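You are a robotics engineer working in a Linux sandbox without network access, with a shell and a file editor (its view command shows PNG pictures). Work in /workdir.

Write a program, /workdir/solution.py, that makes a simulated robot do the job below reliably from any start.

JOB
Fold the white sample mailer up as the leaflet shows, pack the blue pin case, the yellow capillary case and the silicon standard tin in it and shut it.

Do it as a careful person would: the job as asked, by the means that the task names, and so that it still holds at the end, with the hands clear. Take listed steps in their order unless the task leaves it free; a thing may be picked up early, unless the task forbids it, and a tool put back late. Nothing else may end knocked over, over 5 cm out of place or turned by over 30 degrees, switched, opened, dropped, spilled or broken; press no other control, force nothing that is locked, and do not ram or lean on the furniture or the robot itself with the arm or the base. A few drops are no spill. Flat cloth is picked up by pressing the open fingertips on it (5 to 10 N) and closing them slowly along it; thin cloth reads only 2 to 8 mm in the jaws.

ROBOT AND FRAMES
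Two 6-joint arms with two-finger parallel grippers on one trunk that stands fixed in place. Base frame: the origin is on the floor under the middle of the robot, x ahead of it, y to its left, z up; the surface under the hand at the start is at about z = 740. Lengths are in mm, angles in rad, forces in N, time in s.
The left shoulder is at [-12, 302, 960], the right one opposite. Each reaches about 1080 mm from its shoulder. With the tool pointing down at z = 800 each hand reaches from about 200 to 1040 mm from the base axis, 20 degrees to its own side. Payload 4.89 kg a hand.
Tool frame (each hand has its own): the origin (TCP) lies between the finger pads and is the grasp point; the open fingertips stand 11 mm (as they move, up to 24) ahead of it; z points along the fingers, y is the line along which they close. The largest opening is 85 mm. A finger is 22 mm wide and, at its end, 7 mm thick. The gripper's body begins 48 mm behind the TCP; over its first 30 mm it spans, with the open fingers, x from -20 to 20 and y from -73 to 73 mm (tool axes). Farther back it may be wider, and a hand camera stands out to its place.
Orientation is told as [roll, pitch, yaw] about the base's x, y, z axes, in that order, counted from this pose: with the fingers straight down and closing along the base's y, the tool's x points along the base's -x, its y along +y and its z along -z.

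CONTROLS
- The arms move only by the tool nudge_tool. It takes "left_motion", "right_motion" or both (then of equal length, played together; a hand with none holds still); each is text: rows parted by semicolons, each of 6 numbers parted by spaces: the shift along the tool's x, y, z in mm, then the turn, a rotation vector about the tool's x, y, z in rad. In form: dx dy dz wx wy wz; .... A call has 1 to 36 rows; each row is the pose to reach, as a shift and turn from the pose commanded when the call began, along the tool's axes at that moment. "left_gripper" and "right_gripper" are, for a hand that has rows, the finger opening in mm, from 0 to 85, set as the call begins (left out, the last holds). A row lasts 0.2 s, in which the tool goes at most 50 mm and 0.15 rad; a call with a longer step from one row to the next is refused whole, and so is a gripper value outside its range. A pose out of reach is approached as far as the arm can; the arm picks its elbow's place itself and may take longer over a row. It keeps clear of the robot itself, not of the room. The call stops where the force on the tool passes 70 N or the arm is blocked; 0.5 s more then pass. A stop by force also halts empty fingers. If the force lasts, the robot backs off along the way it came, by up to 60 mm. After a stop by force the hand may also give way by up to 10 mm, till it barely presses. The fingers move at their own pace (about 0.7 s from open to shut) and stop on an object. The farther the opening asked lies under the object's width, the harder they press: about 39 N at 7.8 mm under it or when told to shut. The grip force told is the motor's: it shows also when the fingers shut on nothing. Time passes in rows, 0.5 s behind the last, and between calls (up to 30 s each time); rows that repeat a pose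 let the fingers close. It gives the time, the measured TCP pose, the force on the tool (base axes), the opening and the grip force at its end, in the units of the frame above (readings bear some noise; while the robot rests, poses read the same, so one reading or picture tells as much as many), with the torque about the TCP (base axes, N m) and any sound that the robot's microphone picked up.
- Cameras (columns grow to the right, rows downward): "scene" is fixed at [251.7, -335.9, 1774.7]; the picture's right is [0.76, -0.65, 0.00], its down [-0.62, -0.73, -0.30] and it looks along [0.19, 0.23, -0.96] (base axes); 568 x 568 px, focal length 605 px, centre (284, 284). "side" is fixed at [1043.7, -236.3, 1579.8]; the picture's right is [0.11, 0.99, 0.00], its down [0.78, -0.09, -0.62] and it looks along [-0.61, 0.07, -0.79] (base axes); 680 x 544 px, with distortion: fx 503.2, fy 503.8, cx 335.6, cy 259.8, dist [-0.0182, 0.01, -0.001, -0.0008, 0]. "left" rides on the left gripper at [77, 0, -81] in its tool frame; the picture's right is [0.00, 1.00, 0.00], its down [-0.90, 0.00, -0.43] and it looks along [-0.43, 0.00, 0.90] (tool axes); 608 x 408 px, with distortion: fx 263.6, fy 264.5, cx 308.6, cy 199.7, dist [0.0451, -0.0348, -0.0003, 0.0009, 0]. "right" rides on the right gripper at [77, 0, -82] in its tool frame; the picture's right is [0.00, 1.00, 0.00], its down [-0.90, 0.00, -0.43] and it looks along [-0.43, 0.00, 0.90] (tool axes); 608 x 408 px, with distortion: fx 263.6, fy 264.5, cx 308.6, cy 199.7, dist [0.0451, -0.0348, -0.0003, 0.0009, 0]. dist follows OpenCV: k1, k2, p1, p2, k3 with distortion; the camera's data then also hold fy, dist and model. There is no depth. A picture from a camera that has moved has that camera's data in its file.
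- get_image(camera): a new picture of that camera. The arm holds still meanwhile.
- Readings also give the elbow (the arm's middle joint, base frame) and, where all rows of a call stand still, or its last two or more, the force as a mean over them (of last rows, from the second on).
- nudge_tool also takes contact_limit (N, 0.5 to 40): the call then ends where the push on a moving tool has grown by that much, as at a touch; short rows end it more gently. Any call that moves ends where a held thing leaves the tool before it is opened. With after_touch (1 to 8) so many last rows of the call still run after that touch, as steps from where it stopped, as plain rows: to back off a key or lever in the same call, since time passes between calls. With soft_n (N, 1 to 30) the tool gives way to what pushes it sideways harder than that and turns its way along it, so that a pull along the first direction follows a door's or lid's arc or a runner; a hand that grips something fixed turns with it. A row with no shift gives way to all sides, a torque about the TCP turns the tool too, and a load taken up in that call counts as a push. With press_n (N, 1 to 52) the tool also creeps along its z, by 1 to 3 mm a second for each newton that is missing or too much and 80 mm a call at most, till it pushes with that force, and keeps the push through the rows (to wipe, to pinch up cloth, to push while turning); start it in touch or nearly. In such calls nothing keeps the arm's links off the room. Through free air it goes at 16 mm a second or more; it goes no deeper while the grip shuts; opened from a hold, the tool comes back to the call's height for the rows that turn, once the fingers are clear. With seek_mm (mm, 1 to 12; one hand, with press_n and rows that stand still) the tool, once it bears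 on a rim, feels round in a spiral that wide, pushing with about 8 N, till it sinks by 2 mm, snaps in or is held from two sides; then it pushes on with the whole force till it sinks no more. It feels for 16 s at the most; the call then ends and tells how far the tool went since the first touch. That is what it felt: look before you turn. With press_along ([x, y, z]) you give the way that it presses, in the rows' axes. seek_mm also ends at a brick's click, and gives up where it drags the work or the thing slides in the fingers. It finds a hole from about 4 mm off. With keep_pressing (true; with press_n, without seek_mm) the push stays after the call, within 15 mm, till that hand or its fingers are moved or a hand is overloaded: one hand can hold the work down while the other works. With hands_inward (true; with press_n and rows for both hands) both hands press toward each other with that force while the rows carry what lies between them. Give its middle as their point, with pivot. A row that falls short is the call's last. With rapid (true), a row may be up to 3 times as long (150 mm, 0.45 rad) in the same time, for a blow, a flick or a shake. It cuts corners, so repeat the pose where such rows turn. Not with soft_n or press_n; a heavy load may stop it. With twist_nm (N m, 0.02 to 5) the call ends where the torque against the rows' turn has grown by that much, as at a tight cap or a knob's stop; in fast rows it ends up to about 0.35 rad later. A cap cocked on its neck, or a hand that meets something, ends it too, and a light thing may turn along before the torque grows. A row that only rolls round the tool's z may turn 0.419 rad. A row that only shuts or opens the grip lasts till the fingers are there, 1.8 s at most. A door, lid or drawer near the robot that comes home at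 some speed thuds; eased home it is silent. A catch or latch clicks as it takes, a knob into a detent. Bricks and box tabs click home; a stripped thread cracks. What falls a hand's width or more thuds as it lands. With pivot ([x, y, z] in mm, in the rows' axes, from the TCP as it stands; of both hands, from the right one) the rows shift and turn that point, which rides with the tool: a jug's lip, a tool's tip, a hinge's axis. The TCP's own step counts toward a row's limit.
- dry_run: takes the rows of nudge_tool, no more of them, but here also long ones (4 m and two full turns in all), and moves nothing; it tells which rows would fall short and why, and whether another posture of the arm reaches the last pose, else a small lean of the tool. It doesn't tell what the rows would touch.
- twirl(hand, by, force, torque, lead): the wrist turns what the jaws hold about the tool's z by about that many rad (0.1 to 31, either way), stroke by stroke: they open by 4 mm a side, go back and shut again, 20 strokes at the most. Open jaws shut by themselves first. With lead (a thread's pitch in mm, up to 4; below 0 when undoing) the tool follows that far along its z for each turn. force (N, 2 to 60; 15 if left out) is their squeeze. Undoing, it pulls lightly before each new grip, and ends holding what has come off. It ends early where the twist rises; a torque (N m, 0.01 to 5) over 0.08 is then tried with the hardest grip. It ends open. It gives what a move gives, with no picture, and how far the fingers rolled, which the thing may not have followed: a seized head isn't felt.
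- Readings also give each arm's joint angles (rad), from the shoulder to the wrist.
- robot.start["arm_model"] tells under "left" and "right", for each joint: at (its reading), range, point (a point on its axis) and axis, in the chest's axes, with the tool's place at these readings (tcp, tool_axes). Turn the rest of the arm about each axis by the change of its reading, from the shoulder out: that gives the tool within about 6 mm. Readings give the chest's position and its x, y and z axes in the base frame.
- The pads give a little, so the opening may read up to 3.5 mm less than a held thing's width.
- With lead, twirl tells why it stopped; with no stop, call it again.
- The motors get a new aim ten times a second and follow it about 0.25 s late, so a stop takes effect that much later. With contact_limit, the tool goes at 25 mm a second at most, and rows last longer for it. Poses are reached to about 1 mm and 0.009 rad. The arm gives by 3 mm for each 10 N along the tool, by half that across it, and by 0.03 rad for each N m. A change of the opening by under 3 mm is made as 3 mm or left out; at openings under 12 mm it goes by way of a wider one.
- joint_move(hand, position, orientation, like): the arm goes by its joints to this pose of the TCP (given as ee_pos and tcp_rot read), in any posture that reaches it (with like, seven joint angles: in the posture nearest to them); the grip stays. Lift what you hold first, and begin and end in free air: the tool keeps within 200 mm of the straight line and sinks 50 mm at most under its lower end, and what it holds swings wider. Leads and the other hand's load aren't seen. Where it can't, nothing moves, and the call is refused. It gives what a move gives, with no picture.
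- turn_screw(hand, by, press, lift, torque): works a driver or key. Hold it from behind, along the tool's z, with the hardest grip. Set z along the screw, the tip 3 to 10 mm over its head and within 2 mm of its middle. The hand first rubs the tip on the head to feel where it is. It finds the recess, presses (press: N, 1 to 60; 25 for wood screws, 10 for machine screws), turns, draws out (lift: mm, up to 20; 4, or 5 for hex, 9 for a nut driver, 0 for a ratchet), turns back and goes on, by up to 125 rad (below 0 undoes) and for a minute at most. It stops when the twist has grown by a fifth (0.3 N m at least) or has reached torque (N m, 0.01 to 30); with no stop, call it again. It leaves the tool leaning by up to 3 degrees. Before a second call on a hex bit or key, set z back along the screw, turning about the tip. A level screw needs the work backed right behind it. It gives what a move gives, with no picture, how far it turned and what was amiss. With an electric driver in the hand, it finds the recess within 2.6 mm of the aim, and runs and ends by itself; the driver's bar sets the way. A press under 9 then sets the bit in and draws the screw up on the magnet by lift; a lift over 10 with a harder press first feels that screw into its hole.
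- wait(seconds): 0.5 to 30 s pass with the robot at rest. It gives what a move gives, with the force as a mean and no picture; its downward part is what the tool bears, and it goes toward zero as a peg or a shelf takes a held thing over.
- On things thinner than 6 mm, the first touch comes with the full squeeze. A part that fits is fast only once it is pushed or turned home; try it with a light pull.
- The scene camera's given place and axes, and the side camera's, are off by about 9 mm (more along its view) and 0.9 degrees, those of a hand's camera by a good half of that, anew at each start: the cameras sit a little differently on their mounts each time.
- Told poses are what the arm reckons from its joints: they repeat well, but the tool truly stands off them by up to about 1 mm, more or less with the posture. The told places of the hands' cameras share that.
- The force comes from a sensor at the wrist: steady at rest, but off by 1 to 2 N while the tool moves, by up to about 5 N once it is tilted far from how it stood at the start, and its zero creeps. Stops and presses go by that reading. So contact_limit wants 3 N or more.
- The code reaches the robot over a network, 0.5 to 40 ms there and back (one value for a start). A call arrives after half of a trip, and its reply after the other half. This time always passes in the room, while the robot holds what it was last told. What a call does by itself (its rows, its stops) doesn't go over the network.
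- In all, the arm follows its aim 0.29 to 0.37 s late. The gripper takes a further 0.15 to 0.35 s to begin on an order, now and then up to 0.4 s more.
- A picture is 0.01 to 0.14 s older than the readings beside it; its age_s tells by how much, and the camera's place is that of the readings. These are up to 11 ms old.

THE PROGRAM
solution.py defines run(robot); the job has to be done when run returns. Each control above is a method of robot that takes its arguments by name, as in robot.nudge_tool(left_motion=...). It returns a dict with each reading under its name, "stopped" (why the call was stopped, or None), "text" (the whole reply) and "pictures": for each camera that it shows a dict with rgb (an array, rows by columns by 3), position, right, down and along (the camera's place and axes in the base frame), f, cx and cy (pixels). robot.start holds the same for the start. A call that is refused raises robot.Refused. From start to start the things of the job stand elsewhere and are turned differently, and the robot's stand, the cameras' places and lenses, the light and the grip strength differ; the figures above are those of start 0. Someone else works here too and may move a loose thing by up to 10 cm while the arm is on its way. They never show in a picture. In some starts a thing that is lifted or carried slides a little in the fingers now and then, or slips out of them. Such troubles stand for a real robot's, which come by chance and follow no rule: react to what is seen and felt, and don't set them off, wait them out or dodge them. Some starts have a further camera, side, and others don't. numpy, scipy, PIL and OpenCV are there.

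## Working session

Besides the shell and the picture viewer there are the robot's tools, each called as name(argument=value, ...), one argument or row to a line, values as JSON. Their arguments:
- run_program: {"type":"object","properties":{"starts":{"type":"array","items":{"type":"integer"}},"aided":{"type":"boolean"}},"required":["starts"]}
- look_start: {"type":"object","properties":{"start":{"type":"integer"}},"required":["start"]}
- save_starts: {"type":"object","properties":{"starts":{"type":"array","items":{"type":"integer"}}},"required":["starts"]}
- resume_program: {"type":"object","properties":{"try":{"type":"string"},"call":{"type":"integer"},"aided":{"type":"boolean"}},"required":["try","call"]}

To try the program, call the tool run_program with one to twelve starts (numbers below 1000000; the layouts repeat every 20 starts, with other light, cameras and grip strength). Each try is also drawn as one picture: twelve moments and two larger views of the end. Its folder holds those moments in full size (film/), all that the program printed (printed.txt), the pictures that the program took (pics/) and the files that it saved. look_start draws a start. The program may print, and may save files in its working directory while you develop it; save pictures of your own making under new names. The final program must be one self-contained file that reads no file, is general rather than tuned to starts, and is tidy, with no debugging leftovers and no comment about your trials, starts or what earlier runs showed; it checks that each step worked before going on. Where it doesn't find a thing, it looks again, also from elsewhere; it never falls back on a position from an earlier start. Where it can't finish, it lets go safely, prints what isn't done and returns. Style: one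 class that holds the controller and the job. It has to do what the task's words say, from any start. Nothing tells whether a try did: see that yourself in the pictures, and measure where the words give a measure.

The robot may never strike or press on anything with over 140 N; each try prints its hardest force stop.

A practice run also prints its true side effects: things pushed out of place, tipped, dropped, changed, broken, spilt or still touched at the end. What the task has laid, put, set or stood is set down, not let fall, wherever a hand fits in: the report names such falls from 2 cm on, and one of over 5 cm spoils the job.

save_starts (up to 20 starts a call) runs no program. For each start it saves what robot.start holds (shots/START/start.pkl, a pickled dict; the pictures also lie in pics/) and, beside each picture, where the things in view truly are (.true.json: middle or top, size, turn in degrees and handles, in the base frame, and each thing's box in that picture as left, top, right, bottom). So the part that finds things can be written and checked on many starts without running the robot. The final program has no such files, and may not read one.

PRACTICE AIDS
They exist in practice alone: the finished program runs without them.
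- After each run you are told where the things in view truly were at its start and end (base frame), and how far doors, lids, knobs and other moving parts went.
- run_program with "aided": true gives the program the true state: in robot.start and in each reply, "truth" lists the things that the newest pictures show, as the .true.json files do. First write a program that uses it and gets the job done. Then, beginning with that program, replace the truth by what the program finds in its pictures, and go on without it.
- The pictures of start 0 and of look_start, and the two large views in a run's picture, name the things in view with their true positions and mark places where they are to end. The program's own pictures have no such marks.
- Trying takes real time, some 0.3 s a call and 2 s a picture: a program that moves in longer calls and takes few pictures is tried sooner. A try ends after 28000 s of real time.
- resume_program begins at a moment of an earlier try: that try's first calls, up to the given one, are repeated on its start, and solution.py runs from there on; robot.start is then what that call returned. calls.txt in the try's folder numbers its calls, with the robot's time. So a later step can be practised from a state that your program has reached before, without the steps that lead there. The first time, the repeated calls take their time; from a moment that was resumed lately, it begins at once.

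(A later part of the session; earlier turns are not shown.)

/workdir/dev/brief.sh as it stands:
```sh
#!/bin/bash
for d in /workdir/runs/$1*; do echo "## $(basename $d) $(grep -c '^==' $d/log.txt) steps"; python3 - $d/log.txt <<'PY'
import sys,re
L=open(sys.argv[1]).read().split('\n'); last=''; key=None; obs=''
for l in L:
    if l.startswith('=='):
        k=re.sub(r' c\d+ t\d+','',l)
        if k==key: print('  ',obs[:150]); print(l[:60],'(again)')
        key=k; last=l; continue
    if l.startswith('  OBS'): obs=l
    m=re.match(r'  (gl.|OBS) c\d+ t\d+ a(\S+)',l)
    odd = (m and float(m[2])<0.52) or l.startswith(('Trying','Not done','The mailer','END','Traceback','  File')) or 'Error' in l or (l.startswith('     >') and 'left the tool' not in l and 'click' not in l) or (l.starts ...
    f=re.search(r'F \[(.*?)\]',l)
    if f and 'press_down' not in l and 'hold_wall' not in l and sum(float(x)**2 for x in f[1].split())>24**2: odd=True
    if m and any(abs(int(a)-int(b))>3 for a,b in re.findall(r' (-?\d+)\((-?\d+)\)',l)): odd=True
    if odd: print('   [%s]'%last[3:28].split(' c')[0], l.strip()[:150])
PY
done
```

run_program(
  starts=[101,103,107,108,111,118],
  aided=true,
)

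```text
start 101: the program ran to its end; ended at 922 s after 398 calls; force stops 0; side effects: none; picture: runs/056_start101/film.png
truly, at the start (base frame, mm): white sample mailer middle [427.0, -56.0, 741.0], turned -79.0 degrees; blue pin case middle [477.0, -455.0, 756.0], turned -136.0 degrees; white sample mailer inside top [431.0, -56.0, 743.0], turned -79.0 degrees; yellow capillary case middle [422.0, -397.0, 756.0], turned -136.0 degrees; silicon standard tin middle [518.0, 279.0, 756.0], turned 26.0 degrees; lint-free cloth middle [667.0, -648.0, 851.0], its own corners [[762.0, -712.0, 851.0], [731.0, -558.0, 852.0], [576.0, -586.0, 853.0], [607.0, -740.0, 851.0]], 100% lying open; white sample mailer tuck flap middle [672.0, -8.0, 741.0], turned to -0.0 degrees (shut 90.0, open 0.0); white sample mailer lid middle [593.0, -24.0, 741.0], turned to -0.0 degrees (shut 90.0, open 0.0); white sample mailer left lid wing middle [573.0, 76.0, 741.0], turned to 0.0 degrees (shut 90.0, open 0.0); dispatch board middle [446.0, -423.0, 744.0], turned -136.0 degrees; mailer leaflet middle [810.0, -137.0, 873.0], turned -94.0 degrees; white sample mailer back wall middle [511.0, -40.0, 741.0], turned to -0.0 degrees (shut 90.0, open 0.0); white sample mailer left back ear middle [488.0, 65.0, 741.0], turned to 0.0 degrees (shut 90.0, open 0.0); white sample mailer right lid wing middle [612.0, -124.0, 741.0], turned to 0.0 degrees (shut 90.0, open 0.0); white sample mailer right back ear middle [530.0, -146.0, 741.0], turned to 0.0 degrees (shut 90.0, open 0.0); white sample mailer right inner wall middle [464.0, -249.0, 741.0], turned to -0.0 degrees (shut 90.0, open 0.0)
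truly, at the end (base frame, mm): white sample mailer middle [416.0, -3.0, 741.0], turned -89.0 degrees; blue pin case middle [418.0, -13.0, 751.0], turned -179.0 degrees; white sample mailer inside top [420.0, -3.0, 743.0], turned -89.0 degrees; yellow capillary case middle [416.0, -3.0, 767.0], turned -89.0 degrees; silicon standard tin middle [435.0, 42.0, 751.0], turned 25.0 degrees; white sample mailer right wall top middle [418.0, -88.0, 809.0], turned to 92.2 degrees (shut 90.0, open 0.0); white sample mailer left wall top middle [414.0, 82.0, 809.0], turned to 92.9 degrees (shut 90.0, open 0.0); white sample mailer right lid wing middle [419.0, -78.0, 784.0], turned to 95.0 degrees (shut 90.0, open 0.0); white sample mailer right outer wall middle [418.0, -92.0, 776.0], turned to 89.6 degrees (shut 90.0, open 0.0); white sample mailer right front ear middle [389.0, -89.0, 774.0], turned to 89.5 degrees (shut 90.0, open 0.0); white sample mailer left lid wing middle [416.0, 72.0, 784.0], turned to 94.6 degrees (shut 90.0, open 0.0); white sample mailer left outer wall middle [414.0, 85.0, 776.0], turned to 89.6 degrees (shut 90.0, open 0.0); white sample mailer right inner wall middle [418.0, -84.0, 776.0], turned to 87.2 degrees (shut 90.0, open 0.0); white sample mailer left front ear middle [385.0, 81.0, 774.0], turned to 89.4 degrees (shut 90.0, open 0.0); white sample mailer left inner wall middle [414.0, 78.0, 776.0], turned to 86.5 degrees (shut 90.0, open 0.0); white sample mailer right back ear middle [446.0, -87.0, 774.0], turned to 89.5 degrees (shut 90.0, open 0.0)
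truly, parts that move: white sample mailer tuck flap turns from 90 (shut) to 0 (open) degrees: -0 at the start, -4.3 to 112.1 on the way, 89.6 at the end; white sample mailer lid turns from 90 (shut) to 0 (open) degrees: -0 at the start, -49.1 to 90 on the way, 90 at the end; white sample mailer left lid wing turns from 90 (shut) to 0 (open) degrees: 0 at the start, -0.5 to 169.2 on the way, 94.6 at the end; white sample mailer back wall turns from 90 (shut) to 0 (open) degrees: -0 at the start, -0 to 142.2 on the way, 91.1 at the end; white sample mailer left back ear turns from 90 (shut) to 0 (open) degrees: 0 at the start, -12.5 to 153.7 on the way, 89.5 at the end; white sample mailer right lid wing turns from 90 (shut) to 0 (open) degrees: 0 at the start, -1.5 to 170.3 on the way, 95 at the end; white sample mailer right back ear turns from 90 (shut) to 0 (open) degrees: 0 at the start, -12.5 to 154.3 on the way, 89.5 at the end; white sample mailer right inner wall turns from 90 (shut) to 0 (open) degrees: -0 at the start, -0 to 105.5 on the way, 87.2 at the end

start 103: the program ran to its end; ended at 1021 s after 426 calls; force stops 0; side effects: none; picture: runs/056_start103/film.png
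truly, at the start (base frame, mm): white sample mailer middle [375.0, -70.0, 741.0], turned -89.0 degrees; blue pin case middle [504.0, -357.0, 756.0], turned 71.0 degrees; white sample mailer inside top [379.0, -70.0, 743.0], turned -89.0 degrees; yellow capillary case middle [580.0, -383.0, 756.0], turned 71.0 degrees; silicon standard tin middle [472.0, 236.0, 756.0], turned 180.0 degrees; mailer leaflet middle [766.0, -88.0, 873.0], turned -89.0 degrees; lint-free cloth middle [616.0, -648.0, 851.0], its own corners [[711.0, -712.0, 851.0], [681.0, -558.0, 852.0], [526.0, -586.0, 853.0], [557.0, -740.0, 851.0]], 100% lying open; white sample mailer left lid wing middle [542.0, 35.0, 741.0], turned to 0.0 degrees (shut 90.0, open 0.0); blue lab t-shirt middle [777.0, 288.0, 788.0], its own corners (two of the hem, then the upper outer ends) [[769.0, 382.0, 748.0], [797.0, 278.0, 746.0], [648.0, 368.0, 756.0], [837.0, 358.0, 745.0]], the middle of its top edge [745.0, 177.0, 748.0], 12% lying open; laundry basket middle [755.0, 280.0, 785.0], turned 180.0 degrees; sponge middle [810.0, -650.0, 866.0]; white sample mailer tuck flap middle [625.0, -66.0, 741.0], turned to -0.0 degrees (shut 90.0, open 0.0); white sample mailer left back ear middle [457.0, 39.0, 741.0], turned to 0.0 degrees (shut 90.0, open 0.0); white sample mailer lid middle [545.0, -67.0, 741.0], turned to -0.0 degrees (shut 90.0, open 0.0); standards board middle [472.0, 246.0, 744.0], turned 180.0 degrees; dispatch board middle [547.0, -372.0, 744.0], turned 71.0 degrees
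truly, at the end (base frame, mm): white sample mailer middle [434.0, -39.0, 741.0], turned -88.0 degrees; blue pin case middle [438.0, -49.0, 751.0], turned 1.0 degrees; white sample mailer inside top [438.0, -39.0, 743.0], turned -88.0 degrees; yellow capillary case middle [433.0, -38.0, 767.0], turned 92.0 degrees; silicon standard tin middle [452.0, 6.0, 751.0], turned -178.0 degrees; white sample mailer left wall top middle [431.0, 46.0, 809.0], turned to 93.0 degrees (shut 90.0, open 0.0); white sample mailer right wall top middle [436.0, -124.0, 809.0], turned to 92.7 degrees (shut 90.0, open 0.0); white sample mailer left lid wing middle [432.0, 36.0, 784.0], turned to 94.6 degrees (shut 90.0, open 0.0); white sample mailer right lid wing middle [437.0, -113.0, 784.0], turned to 95.8 degrees (shut 90.0, open 0.0); white sample mailer left outer wall middle [431.0, 50.0, 776.0], turned to 89.6 degrees (shut 90.0, open 0.0); white sample mailer right outer wall middle [436.0, -127.0, 776.0], turned to 89.6 degrees (shut 90.0, open 0.0); white sample mailer right front ear middle [407.0, -125.0, 774.0], turned to 89.5 degrees (shut 90.0, open 0.0); white sample mailer left front ear middle [402.0, 45.0, 774.0], turned to 89.4 degrees (shut 90.0, open 0.0); white sample mailer left inner wall middle [431.0, 42.0, 776.0], turned to 86.4 degrees (shut 90.0, open 0.0); white sample mailer right inner wall middle [436.0, -120.0, 776.0], turned to 86.7 degrees (shut 90.0, open 0.0); white sample mailer left back ear middle [459.0, 47.0, 774.0], turned to 89.5 degrees (shut 90.0, open 0.0)
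truly, parts that move: white sample mailer left lid wing turns from 90 (shut) to 0 (open) degrees: 0 at the start, -1 to 169.4 on the way, 94.6 at the end; white sample mailer tuck flap turns from 90 (shut) to 0 (open) degrees: -0 at the start, -4.3 to 113.9 on the way, 90.2 at the end; white sample mailer left back ear turns from 90 (shut) to 0 (open) degrees: 0 at the start, -11.2 to 153.5 on the way, 89.5 at the end; white sample mailer lid turns from 90 (shut) to 0 (open) degrees: -0 at the start, -48.9 to 89.4 on the way, 89.4 at the end; white sample mailer right wall top turns from 90 (shut) to 0 (open) degrees: -0 at the start, -0 to 98.4 on the way, 92.7 at the end; white sample mailer right inner wall turns from 90 (shut) to 0 (open) degrees: -0 at the start, -0 to 109.3 on the way, 86.7 at the end; white sample mailer right outer wall turns from 90 (shut) to 0 (open) degrees: -0 at the start, -0 to 90.4 on the way, 89.6 at the end; white sample mailer right back ear turns from 90 (shut) to 0 (open) degrees: 0 at the start, -11.2 to 153.5 on the way, 89.5 at the end

start 107: the program ran to its end; ended at 868 s after 371 calls; force stops 0; side effects: none; picture: runs/056_start107/film.png
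truly, at the start (base frame, mm): white sample mailer middle [360.0, -43.0, 741.0], turned -76.0 degrees; blue pin case middle [550.0, -373.0, 756.0], turned -31.0 degrees; white sample mailer inside top [364.0, -42.0, 743.0], turned -76.0 degrees; yellow capillary case middle [509.0, -442.0, 756.0], turned -31.0 degrees; silicon standard tin middle [500.0, 213.0, 756.0], turned -65.0 degrees; white sample mailer tuck flap middle [602.0, 18.0, 741.0], turned to -0.0 degrees (shut 90.0, open 0.0); mailer leaflet middle [754.0, -136.0, 873.0], turned -93.0 degrees; white sample mailer lid middle [524.0, -1.0, 741.0], turned to -0.0 degrees (shut 90.0, open 0.0); dispatch board middle [527.0, -412.0, 744.0], turned -31.0 degrees; white sample mailer right lid wing middle [549.0, -100.0, 741.0], turned to 0.0 degrees (shut 90.0, open 0.0); white sample mailer left lid wing middle [499.0, 97.0, 741.0], turned to 0.0 degrees (shut 90.0, open 0.0); blue lab t-shirt middle [777.0, 239.0, 788.0], its own corners (two of the hem, then the upper outer ends) [[769.0, 333.0, 748.0], [796.0, 228.0, 746.0], [648.0, 318.0, 756.0], [837.0, 308.0, 745.0]], the middle of its top edge [745.0, 128.0, 748.0], 12% lying open; laundry basket middle [755.0, 230.0, 785.0], turned -180.0 degrees; white sample mailer back wall middle [443.0, -22.0, 741.0], turned to -0.0 degrees (shut 90.0, open 0.0); white sample mailer right back ear middle [468.0, -127.0, 741.0], turned to 0.0 degrees (shut 90.0, open 0.0); white sample mailer right inner wall middle [408.0, -233.0, 741.0], turned to -0.0 degrees (shut 90.0, open 0.0)
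truly, at the end (base frame, mm): white sample mailer middle [392.0, -25.0, 741.0], turned -82.0 degrees; blue pin case middle [398.0, -35.0, 751.0], turned 8.0 degrees; white sample mailer inside top [396.0, -25.0, 743.0], turned -82.0 degrees; yellow capillary case middle [391.0, -26.0, 767.0], turned -82.0 degrees; silicon standard tin middle [406.0, 20.0, 751.0], turned -72.0 degrees; white sample mailer left wall top middle [381.0, 59.0, 809.0], turned to 93.0 degrees (shut 90.0, open 0.0); white sample mailer right wall top middle [404.0, -110.0, 809.0], turned to 93.6 degrees (shut 90.0, open 0.0); white sample mailer left lid wing middle [384.0, 49.0, 784.0], turned to 95.4 degrees (shut 90.0, open 0.0); white sample mailer right front ear middle [375.0, -114.0, 774.0], turned to 89.5 degrees (shut 90.0, open 0.0); white sample mailer left outer wall middle [380.0, 62.0, 776.0], turned to 89.6 degrees (shut 90.0, open 0.0); white sample mailer right lid wing middle [404.0, -99.0, 784.0], turned to 96.1 degrees (shut 90.0, open 0.0); white sample mailer right outer wall middle [404.0, -113.0, 776.0], turned to 89.6 degrees (shut 90.0, open 0.0); white sample mailer left inner wall middle [381.0, 55.0, 776.0], turned to 86.4 degrees (shut 90.0, open 0.0); white sample mailer left front ear middle [352.0, 55.0, 774.0], turned to 89.4 degrees (shut 90.0, open 0.0); white sample mailer right inner wall middle [403.0, -106.0, 776.0], turned to 85.8 degrees (shut 90.0, open 0.0); white sample mailer left back ear middle [409.0, 63.0, 774.0], turned to 89.5 degrees (shut 90.0, open 0.0)
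truly, parts that move: white sample mailer tuck flap turns from 90 (shut) to 0 (open) degrees: -0 at the start, -4.4 to 110.6 on the way, 89.4 at the end; white sample mailer lid turns from 90 (shut) to 0 (open) degrees: -0 at the start, -48.7 to 90.2 on the way, 90.2 at the end; white sample mailer right lid wing turns from 90 (shut) to 0 (open) degrees: 0 at the start, -0.9 to 172 on the way, 96.1 at the end; white sample mailer left lid wing turns from 90 (shut) to 0 (open) degrees: 0 at the start, 0 to 170.9 on the way, 95.4 at the end; white sample mailer back wall turns from 90 (shut) to 0 (open) degrees: -0 at the start, -0 to 142.4 on the way, 91 at the end; white sample mailer right back ear turns from 90 (shut) to 0 (open) degrees: 0 at the start, -12.9 to 151.6 on the way, 89.5 at the end; white sample mailer right inner wall turns from 90 (shut) to 0 (open) degrees: -0 at the start, -0 to 108.9 on the way, 85.8 at the end; white sample mailer right wall top turns from 90 (shut) to 0 (open) degrees: -0 at the start, -0 to 98.1 on the way, 93.6 at the end

start 108: the program ran to its end; ended at 938 s after 398 calls; force stops 0; side effects: none; picture: runs/056_start108/film.png
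truly, at the start (base frame, mm): white sample mailer middle [379.0, -34.0, 741.0], turned -97.0 degrees; blue pin case middle [431.0, -334.0, 756.0], turned -65.0 degrees; white sample mailer inside top [383.0, -34.0, 743.0], turned -97.0 degrees; yellow capillary case middle [359.0, -368.0, 756.0], turned -65.0 degrees; silicon standard tin middle [500.0, 330.0, 756.0], turned -121.0 degrees; lint-free cloth middle [616.0, -598.0, 851.0], its own corners [[711.0, -662.0, 851.0], [681.0, -508.0, 852.0], [526.0, -536.0, 853.0], [557.0, -690.0, 851.0]], 100% lying open; dispatch board middle [390.0, -353.0, 744.0], turned -65.0 degrees; mailer leaflet middle [771.0, -28.0, 873.0], turned -91.0 degrees; white sample mailer left lid wing middle [559.0, 46.0, 741.0], turned to 0.0 degrees (shut 90.0, open 0.0); white sample mailer left back ear middle [476.0, 62.0, 741.0], turned to 0.0 degrees (shut 90.0, open 0.0); white sample mailer right lid wing middle [533.0, -157.0, 741.0], turned to 0.0 degrees (shut 90.0, open 0.0); white sample mailer lid middle [547.0, -56.0, 741.0], turned to -0.0 degrees (shut 90.0, open 0.0); white sample mailer tuck flap middle [626.0, -66.0, 741.0], turned to -0.0 degrees (shut 90.0, open 0.0); sponge middle [810.0, -600.0, 866.0]; white sample mailer back wall middle [464.0, -45.0, 741.0], turned to -0.0 degrees (shut 90.0, open 0.0); white sample mailer right back ear middle [448.0, -151.0, 741.0], turned to 0.0 degrees (shut 90.0, open 0.0)
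truly, at the end (base frame, mm): white sample mailer middle [433.0, 22.0, 741.0], turned -88.0 degrees; blue pin case middle [436.0, 12.0, 751.0], turned 2.0 degrees; white sample mailer inside top [437.0, 22.0, 743.0], turned -88.0 degrees; yellow capillary case middle [433.0, 22.0, 767.0], turned -88.0 degrees; silicon standard tin middle [455.0, 66.0, 751.0], turned -130.0 degrees; white sample mailer right wall top middle [435.0, -64.0, 809.0], turned to 93.0 degrees (shut 90.0, open 0.0); white sample mailer left wall top middle [430.0, 107.0, 809.0], turned to 92.9 degrees (shut 90.0, open 0.0); white sample mailer right outer wall middle [435.0, -67.0, 776.0], turned to 89.6 degrees (shut 90.0, open 0.0); white sample mailer right lid wing middle [437.0, -53.0, 783.0], turned to 96.1 degrees (shut 90.0, open 0.0); white sample mailer right front ear middle [406.0, -64.0, 774.0], turned to 89.5 degrees (shut 90.0, open 0.0); white sample mailer left outer wall middle [430.0, 110.0, 776.0], turned to 89.6 degrees (shut 90.0, open 0.0); white sample mailer left lid wing middle [433.0, 97.0, 783.0], turned to 94.5 degrees (shut 90.0, open 0.0); white sample mailer left front ear middle [401.0, 106.0, 774.0], turned to 89.4 degrees (shut 90.0, open 0.0); white sample mailer right inner wall middle [435.0, -60.0, 776.0], turned to 86.4 degrees (shut 90.0, open 0.0); white sample mailer left inner wall middle [431.0, 103.0, 776.0], turned to 86.5 degrees (shut 90.0, open 0.0); white sample mailer left back ear middle [459.0, 107.0, 774.0], turned to 89.5 degrees (shut 90.0, open 0.0)
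truly, parts that move: white sample mailer left lid wing turns from 90 (shut) to 0 (open) degrees: 0 at the start, -0.2 to 169 on the way, 94.5 at the end; white sample mailer left back ear turns from 90 (shut) to 0 (open) degrees: 0 at the start, -11.5 to 151.6 on the way, 89.5 at the end; white sample mailer right lid wing turns from 90 (shut) to 0 (open) degrees: 0 at the start, -1.5 to 171.8 on the way, 96.1 at the end; white sample mailer lid turns from 90 (shut) to 0 (open) degrees: -0 at the start, -48.7 to 91.1 on the way, 91.1 at the end; white sample mailer tuck flap turns from 90 (shut) to 0 (open) degrees: -0 at the start, -4.3 to 111.7 on the way, 88.5 at the end; white sample mailer back wall turns from 90 (shut) to 0 (open) degrees: -0 at the start, -0 to 141.8 on the way, 91 at the end; white sample mailer right back ear turns from 90 (shut) to 0 (open) degrees: 0 at the start, -11.5 to 154.3 on the way, 89.5 at the end; white sample mailer right inner wall turns from 90 (shut) to 0 (open) degrees: -0 at the start, -0 to 100.1 on the way, 86.4 at the end

start 111: the program ran to its end; ended at 943 s after 412 calls; force stops 0; side effects: none; picture: runs/056_start111/film.png
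truly, at the start (base frame, mm): white sample mailer middle [372.0, 21.0, 741.0], turned -86.0 degrees; blue pin case middle [336.0, -324.0, 756.0], turned 82.0 degrees; white sample mailer inside top [376.0, 21.0, 743.0], turned -86.0 degrees; yellow capillary case middle [415.0, -335.0, 756.0], turned 82.0 degrees; silicon standard tin middle [487.0, 356.0, 756.0], turned 18.0 degrees; white sample mailer tuck flap middle [621.0, 41.0, 741.0], turned to -0.0 degrees (shut 90.0, open 0.0); white sample mailer left lid wing middle [533.0, 136.0, 741.0], turned to 0.0 degrees (shut 90.0, open 0.0); white sample mailer lid middle [541.0, 34.0, 741.0], turned to -0.0 degrees (shut 90.0, open 0.0); lint-free cloth middle [616.0, -548.0, 851.0], its own corners [[711.0, -612.0, 851.0], [681.0, -458.0, 852.0], [526.0, -486.0, 853.0], [557.0, -640.0, 851.0]], 100% lying open; white sample mailer left back ear middle [448.0, 135.0, 741.0], turned to 0.0 degrees (shut 90.0, open 0.0); mailer leaflet middle [773.0, -106.0, 873.0], turned -90.0 degrees; white sample mailer back wall middle [458.0, 28.0, 741.0], turned to -0.0 degrees (shut 90.0, open 0.0); white sample mailer right lid wing middle [549.0, -67.0, 741.0], turned to 0.0 degrees (shut 90.0, open 0.0); dispatch board middle [380.0, -330.0, 744.0], turned 82.0 degrees; blue lab t-shirt middle [777.0, 388.0, 788.0], its own corners (two of the hem, then the upper outer ends) [[769.0, 482.0, 748.0], [797.0, 378.0, 746.0], [648.0, 468.0, 756.0], [837.0, 458.0, 745.0]], the middle of its top edge [745.0, 277.0, 748.0], 12% lying open; laundry basket middle [755.0, 380.0, 785.0], turned 180.0 degrees
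truly, at the end (base frame, mm): white sample mailer middle [443.0, -3.0, 741.0], turned -87.0 degrees; blue pin case middle [447.0, -14.0, 751.0], turned 4.0 degrees; white sample mailer inside top [447.0, -3.0, 743.0], turned -87.0 degrees; yellow capillary case middle [444.0, -1.0, 767.0], turned 93.0 degrees; silicon standard tin middle [459.0, 42.0, 751.0], turned 26.0 degrees; white sample mailer left wall top middle [438.0, 82.0, 809.0], turned to 93.6 degrees (shut 90.0, open 0.0); white sample mailer right wall top middle [448.0, -88.0, 809.0], turned to 93.6 degrees (shut 90.0, open 0.0); white sample mailer left lid wing middle [439.0, 71.0, 784.0], turned to 95.0 degrees (shut 90.0, open 0.0); white sample mailer right lid wing middle [448.0, -77.0, 784.0], turned to 96.1 degrees (shut 90.0, open 0.0); white sample mailer left outer wall middle [438.0, 85.0, 776.0], turned to 89.6 degrees (shut 90.0, open 0.0); white sample mailer right outer wall middle [448.0, -92.0, 776.0], turned to 89.6 degrees (shut 90.0, open 0.0); white sample mailer right front ear middle [419.0, -90.0, 774.0], turned to 89.5 degrees (shut 90.0, open 0.0); white sample mailer left front ear middle [409.0, 80.0, 774.0], turned to 89.4 degrees (shut 90.0, open 0.0); white sample mailer left inner wall middle [438.0, 78.0, 776.0], turned to 85.8 degrees (shut 90.0, open 0.0); white sample mailer right inner wall middle [447.0, -85.0, 776.0], turned to 85.8 degrees (shut 90.0, open 0.0); white sample mailer left back ear middle [466.0, 83.0, 774.0], turned to 89.5 degrees (shut 90.0, open 0.0)
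truly, parts that move: white sample mailer tuck flap turns from 90 (shut) to 0 (open) degrees: -0 at the start, -4.4 to 113.9 on the way, 90.3 at the end; white sample mailer left lid wing turns from 90 (shut) to 0 (open) degrees: 0 at the start, -0.1 to 170.7 on the way, 95 at the end; white sample mailer lid turns from 90 (shut) to 0 (open) degrees: -0 at the start, -49.1 to 89.3 on the way, 89.3 at the end; white sample mailer left back ear turns from 90 (shut) to 0 (open) degrees: 0 at the start, -11 to 154.1 on the way, 89.5 at the end; white sample mailer back wall turns from 90 (shut) to 0 (open) degrees: -0 at the start, -0 to 141.5 on the way, 91.1 at the end; white sample mailer right lid wing turns from 90 (shut) to 0 (open) degrees: 0 at the start, -1.5 to 171.8 on the way, 96.1 at the end; white sample mailer left inner wall turns from 90 (shut) to 0 (open) degrees: -0 at the start, -0 to 109.2 on the way, 85.8 at the end; white sample mailer right inner wall turns from 90 (shut) to 0 (open) degrees: -0 at the start, -0 to 102.1 on the way, 85.8 at the end

start 118: the program ran to its end; ended at 885 s after 371 calls; force stops 0; side effects: none; picture: runs/056_start118/film.png
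truly, at the start (base frame, mm): white sample mailer middle [441.0, -66.0, 741.0], turned -119.0 degrees; blue pin case middle [422.0, -461.0, 756.0], turned 35.0 degrees; white sample mailer inside top [444.0, -67.0, 743.0], turned -119.0 degrees; yellow capillary case middle [468.0, -526.0, 756.0], turned 35.0 degrees; silicon standard tin middle [528.0, 245.0, 756.0], turned 108.0 degrees; white sample mailer left back ear middle [566.0, -12.0, 741.0], turned to 0.0 degrees (shut 90.0, open 0.0); white sample mailer left outer wall middle [500.0, 42.0, 741.0], turned to -0.0 degrees (shut 90.0, open 0.0); white sample mailer left lid wing middle [638.0, -57.0, 741.0], turned to 0.0 degrees (shut 90.0, open 0.0); white sample mailer left wall top middle [518.0, 75.0, 741.0], turned to -0.0 degrees (shut 90.0, open 0.0); white sample mailer back wall middle [516.0, -107.0, 741.0], turned to -0.0 degrees (shut 90.0, open 0.0); white sample mailer left inner wall middle [535.0, 107.0, 741.0], turned to -0.0 degrees (shut 90.0, open 0.0); white sample mailer lid middle [589.0, -147.0, 741.0], turned to -0.0 degrees (shut 90.0, open 0.0); white sample mailer left front ear middle [419.0, 69.0, 741.0], turned to -0.0 degrees (shut 90.0, open 0.0); white sample mailer front wall middle [366.0, -25.0, 741.0], turned to 0.0 degrees (shut 90.0, open 0.0); white sample mailer tuck flap middle [660.0, -186.0, 741.0], turned to -0.0 degrees (shut 90.0, open 0.0); white sample mailer right back ear middle [463.0, -200.0, 741.0], turned to 0.0 degrees (shut 90.0, open 0.0)
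truly, at the end (base frame, mm): white sample mailer middle [410.0, -32.0, 741.0], turned -86.0 degrees; blue pin case middle [413.0, -43.0, 751.0], turned 3.0 degrees; white sample mailer inside top [413.0, -32.0, 743.0], turned -86.0 degrees; yellow capillary case middle [409.0, -31.0, 767.0], turned 94.0 degrees; silicon standard tin middle [426.0, 13.0, 751.0], turned 105.0 degrees; white sample mailer left wall top middle [404.0, 53.0, 809.0], turned to 93.0 degrees (shut 90.0, open 0.0); white sample mailer right wall top middle [415.0, -117.0, 809.0], turned to 92.4 degrees (shut 90.0, open 0.0); white sample mailer left outer wall middle [404.0, 56.0, 776.0], turned to 89.6 degrees (shut 90.0, open 0.0); white sample mailer left lid wing middle [406.0, 43.0, 783.0], turned to 94.5 degrees (shut 90.0, open 0.0); white sample mailer right front ear middle [386.0, -119.0, 774.0], turned to 89.5 degrees (shut 90.0, open 0.0); white sample mailer right outer wall middle [415.0, -121.0, 776.0], turned to 89.6 degrees (shut 90.0, open 0.0); white sample mailer right lid wing middle [416.0, -107.0, 783.0], turned to 95.7 degrees (shut 90.0, open 0.0); white sample mailer left front ear middle [375.0, 51.0, 774.0], turned to 89.5 degrees (shut 90.0, open 0.0); white sample mailer left inner wall middle [404.0, 49.0, 776.0], turned to 86.3 degrees (shut 90.0, open 0.0); white sample mailer right inner wall middle [415.0, -114.0, 776.0], turned to 87.0 degrees (shut 90.0, open 0.0); white sample mailer left back ear middle [432.0, 54.0, 774.0], turned to 89.5 degrees (shut 90.0, open 0.0)
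truly, parts that move: white sample mailer left back ear turns from 90 (shut) to 0 (open) degrees: 0 at the start, -16.8 to 151.1 on the way, 89.5 at the end; white sample mailer left outer wall turns from 90 (shut) to 0 (open) degrees: -0 at the start, -0 to 90.4 on the way, 89.6 at the end; white sample mailer left lid wing turns from 90 (shut) to 0 (open) degrees: 0 at the start, 0 to 169.4 on the way, 94.5 at the end; white sample mailer left wall top turns from 90 (shut) to 0 (open) degrees: -0 at the start, -0.5 to 100.1 on the way, 93 at the end; white sample mailer back wall turns from 90 (shut) to 0 (open) degrees: -0 at the start, -0 to 143.9 on the way, 91.1 at the end; white sample mailer left inner wall turns from 90 (shut) to 0 (open) degrees: -0 at the start, -0 to 107.1 on the way, 86.3 at the end; white sample mailer lid turns from 90 (shut) to 0 (open) degrees: -0 at the start, -48.4 to 90.5 on the way, 90.5 at the end; white sample mailer left front ear turns from 90 (shut) to 0 (open) degrees: -0 at the start, -16.9 to 164.4 on the way, 89.5 at the end
```

```bash
cd /workdir; dev/brief.sh 056 | uniq | head -70
```

```text
## 056_start101 20 steps
   [fold_side_wall 1] lock_liner l c215 F [ -6. -19.  14.] tip [23. 90. 23.] w25
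     OBS c224 t539 a0.65 418 -4 1 Fro=90 Bac=88 lbEar=92 lfEar=87 lWal=90 lRid=92(70) lLin=88(109) 
== fold_side_wall 1 c224 t539 (again)
   [shut_lid] The mailer is folded, packed and shut.
   [shut_lid] END c398 t922
## 056_start103 21 steps
   [raise_side_wall -1] glr c144 t346 a0.65 432(436) -41 0
   [fold_side_wall -1] lock_liner r c174 F [-4. 21. 13.] tip [ 23. -90.  23.] w26
     OBS c183 t444 a0.70 434 -44 1 Fro=85 Bac=88 lbEar=88 lfEar=88 rbEar=87 rfEar=92 rWal=90 rRid=92(70) rLin=88(109) 
== fold_side_wall -1 c183 t444 (again)
   [fold_side_wall -1] crease_ridge r c193 F [  1. -26.  26.] tip [  6. -75.  70.] w0
     OBS c252 t623 a0.66 436 -44 1 Fro=91 Bac=89 lbEar=90 lfEar=87 lWal=90 lRid=92(70) lLin=88(108) 
== fold_side_wall 1 c252 t623 (again)
   [shut_lid] The mailer is folded, packed and shut.
   [shut_lid] END c426 t1021
## 056_start107 19 steps
   [shut_lid] The mailer is folded, packed and shut.
   [shut_lid] END c371 t867
## 056_start108 20 steps
   [fold_back_wall] gll c79 t164 a0.51 374 -32(-34) -7
     OBS c224 t537 a0.61 436 17 1 Fro=91 Bac=88 lbEar=87 lfEar=88 lWal=90 lRid=92(70) lLin=88(109) 
== fold_side_wall 1 c224 t537 (again)
   [shut_lid] The mailer is folded, packed and shut.
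   [shut_lid] END c398 t938
## 056_start111 21 steps
   [fold_back_wall] glr c82 t169 a0.62 374(370) 21 4
   [pack blue pin] Trying again: stopped in row 8 (right hand): the held thing left the tool; the commanded pose is now the measured one.
   [pack blue pin] item blue p c280 t659 None None ([334.0, -324.0, 756.0], 78.0, 0)
   [pack blue pin] item blue p c283 t664 None None ([334.0, -324.0, 756.0], 78.0, 0)
     OBS c278 t651 a0.66 446(444) -2 2 Fro=90 Bac=90 Lid=-24 
== pack blue pin case c284 t666 (again)
   [pack blue pin] Trying again: stopped in row 6 (right hand): the held thing left the tool; the commanded pose is now the measured one.
   [pack blue pin] item blue p c300 t699 None None ([334.0, -328.0, 756.0], 84.0, 0)
   [pack blue pin] item blue p c303 t703 None None ([334.0, -328.0, 756.0], 84.0, 0)
     OBS c298 t690 a0.66 446(444) -2 2 Fro=90 Bac=90 Lid=-24 
== pack blue pin case c304 t706 (again)
   [shut_lid] The mailer is folded, packed and shut.
   [shut_lid] END c412 t942
## 056_start118 19 steps
   [shut_lid] The mailer is folded, packed and shut.
   [shut_lid] END c371 t885
```

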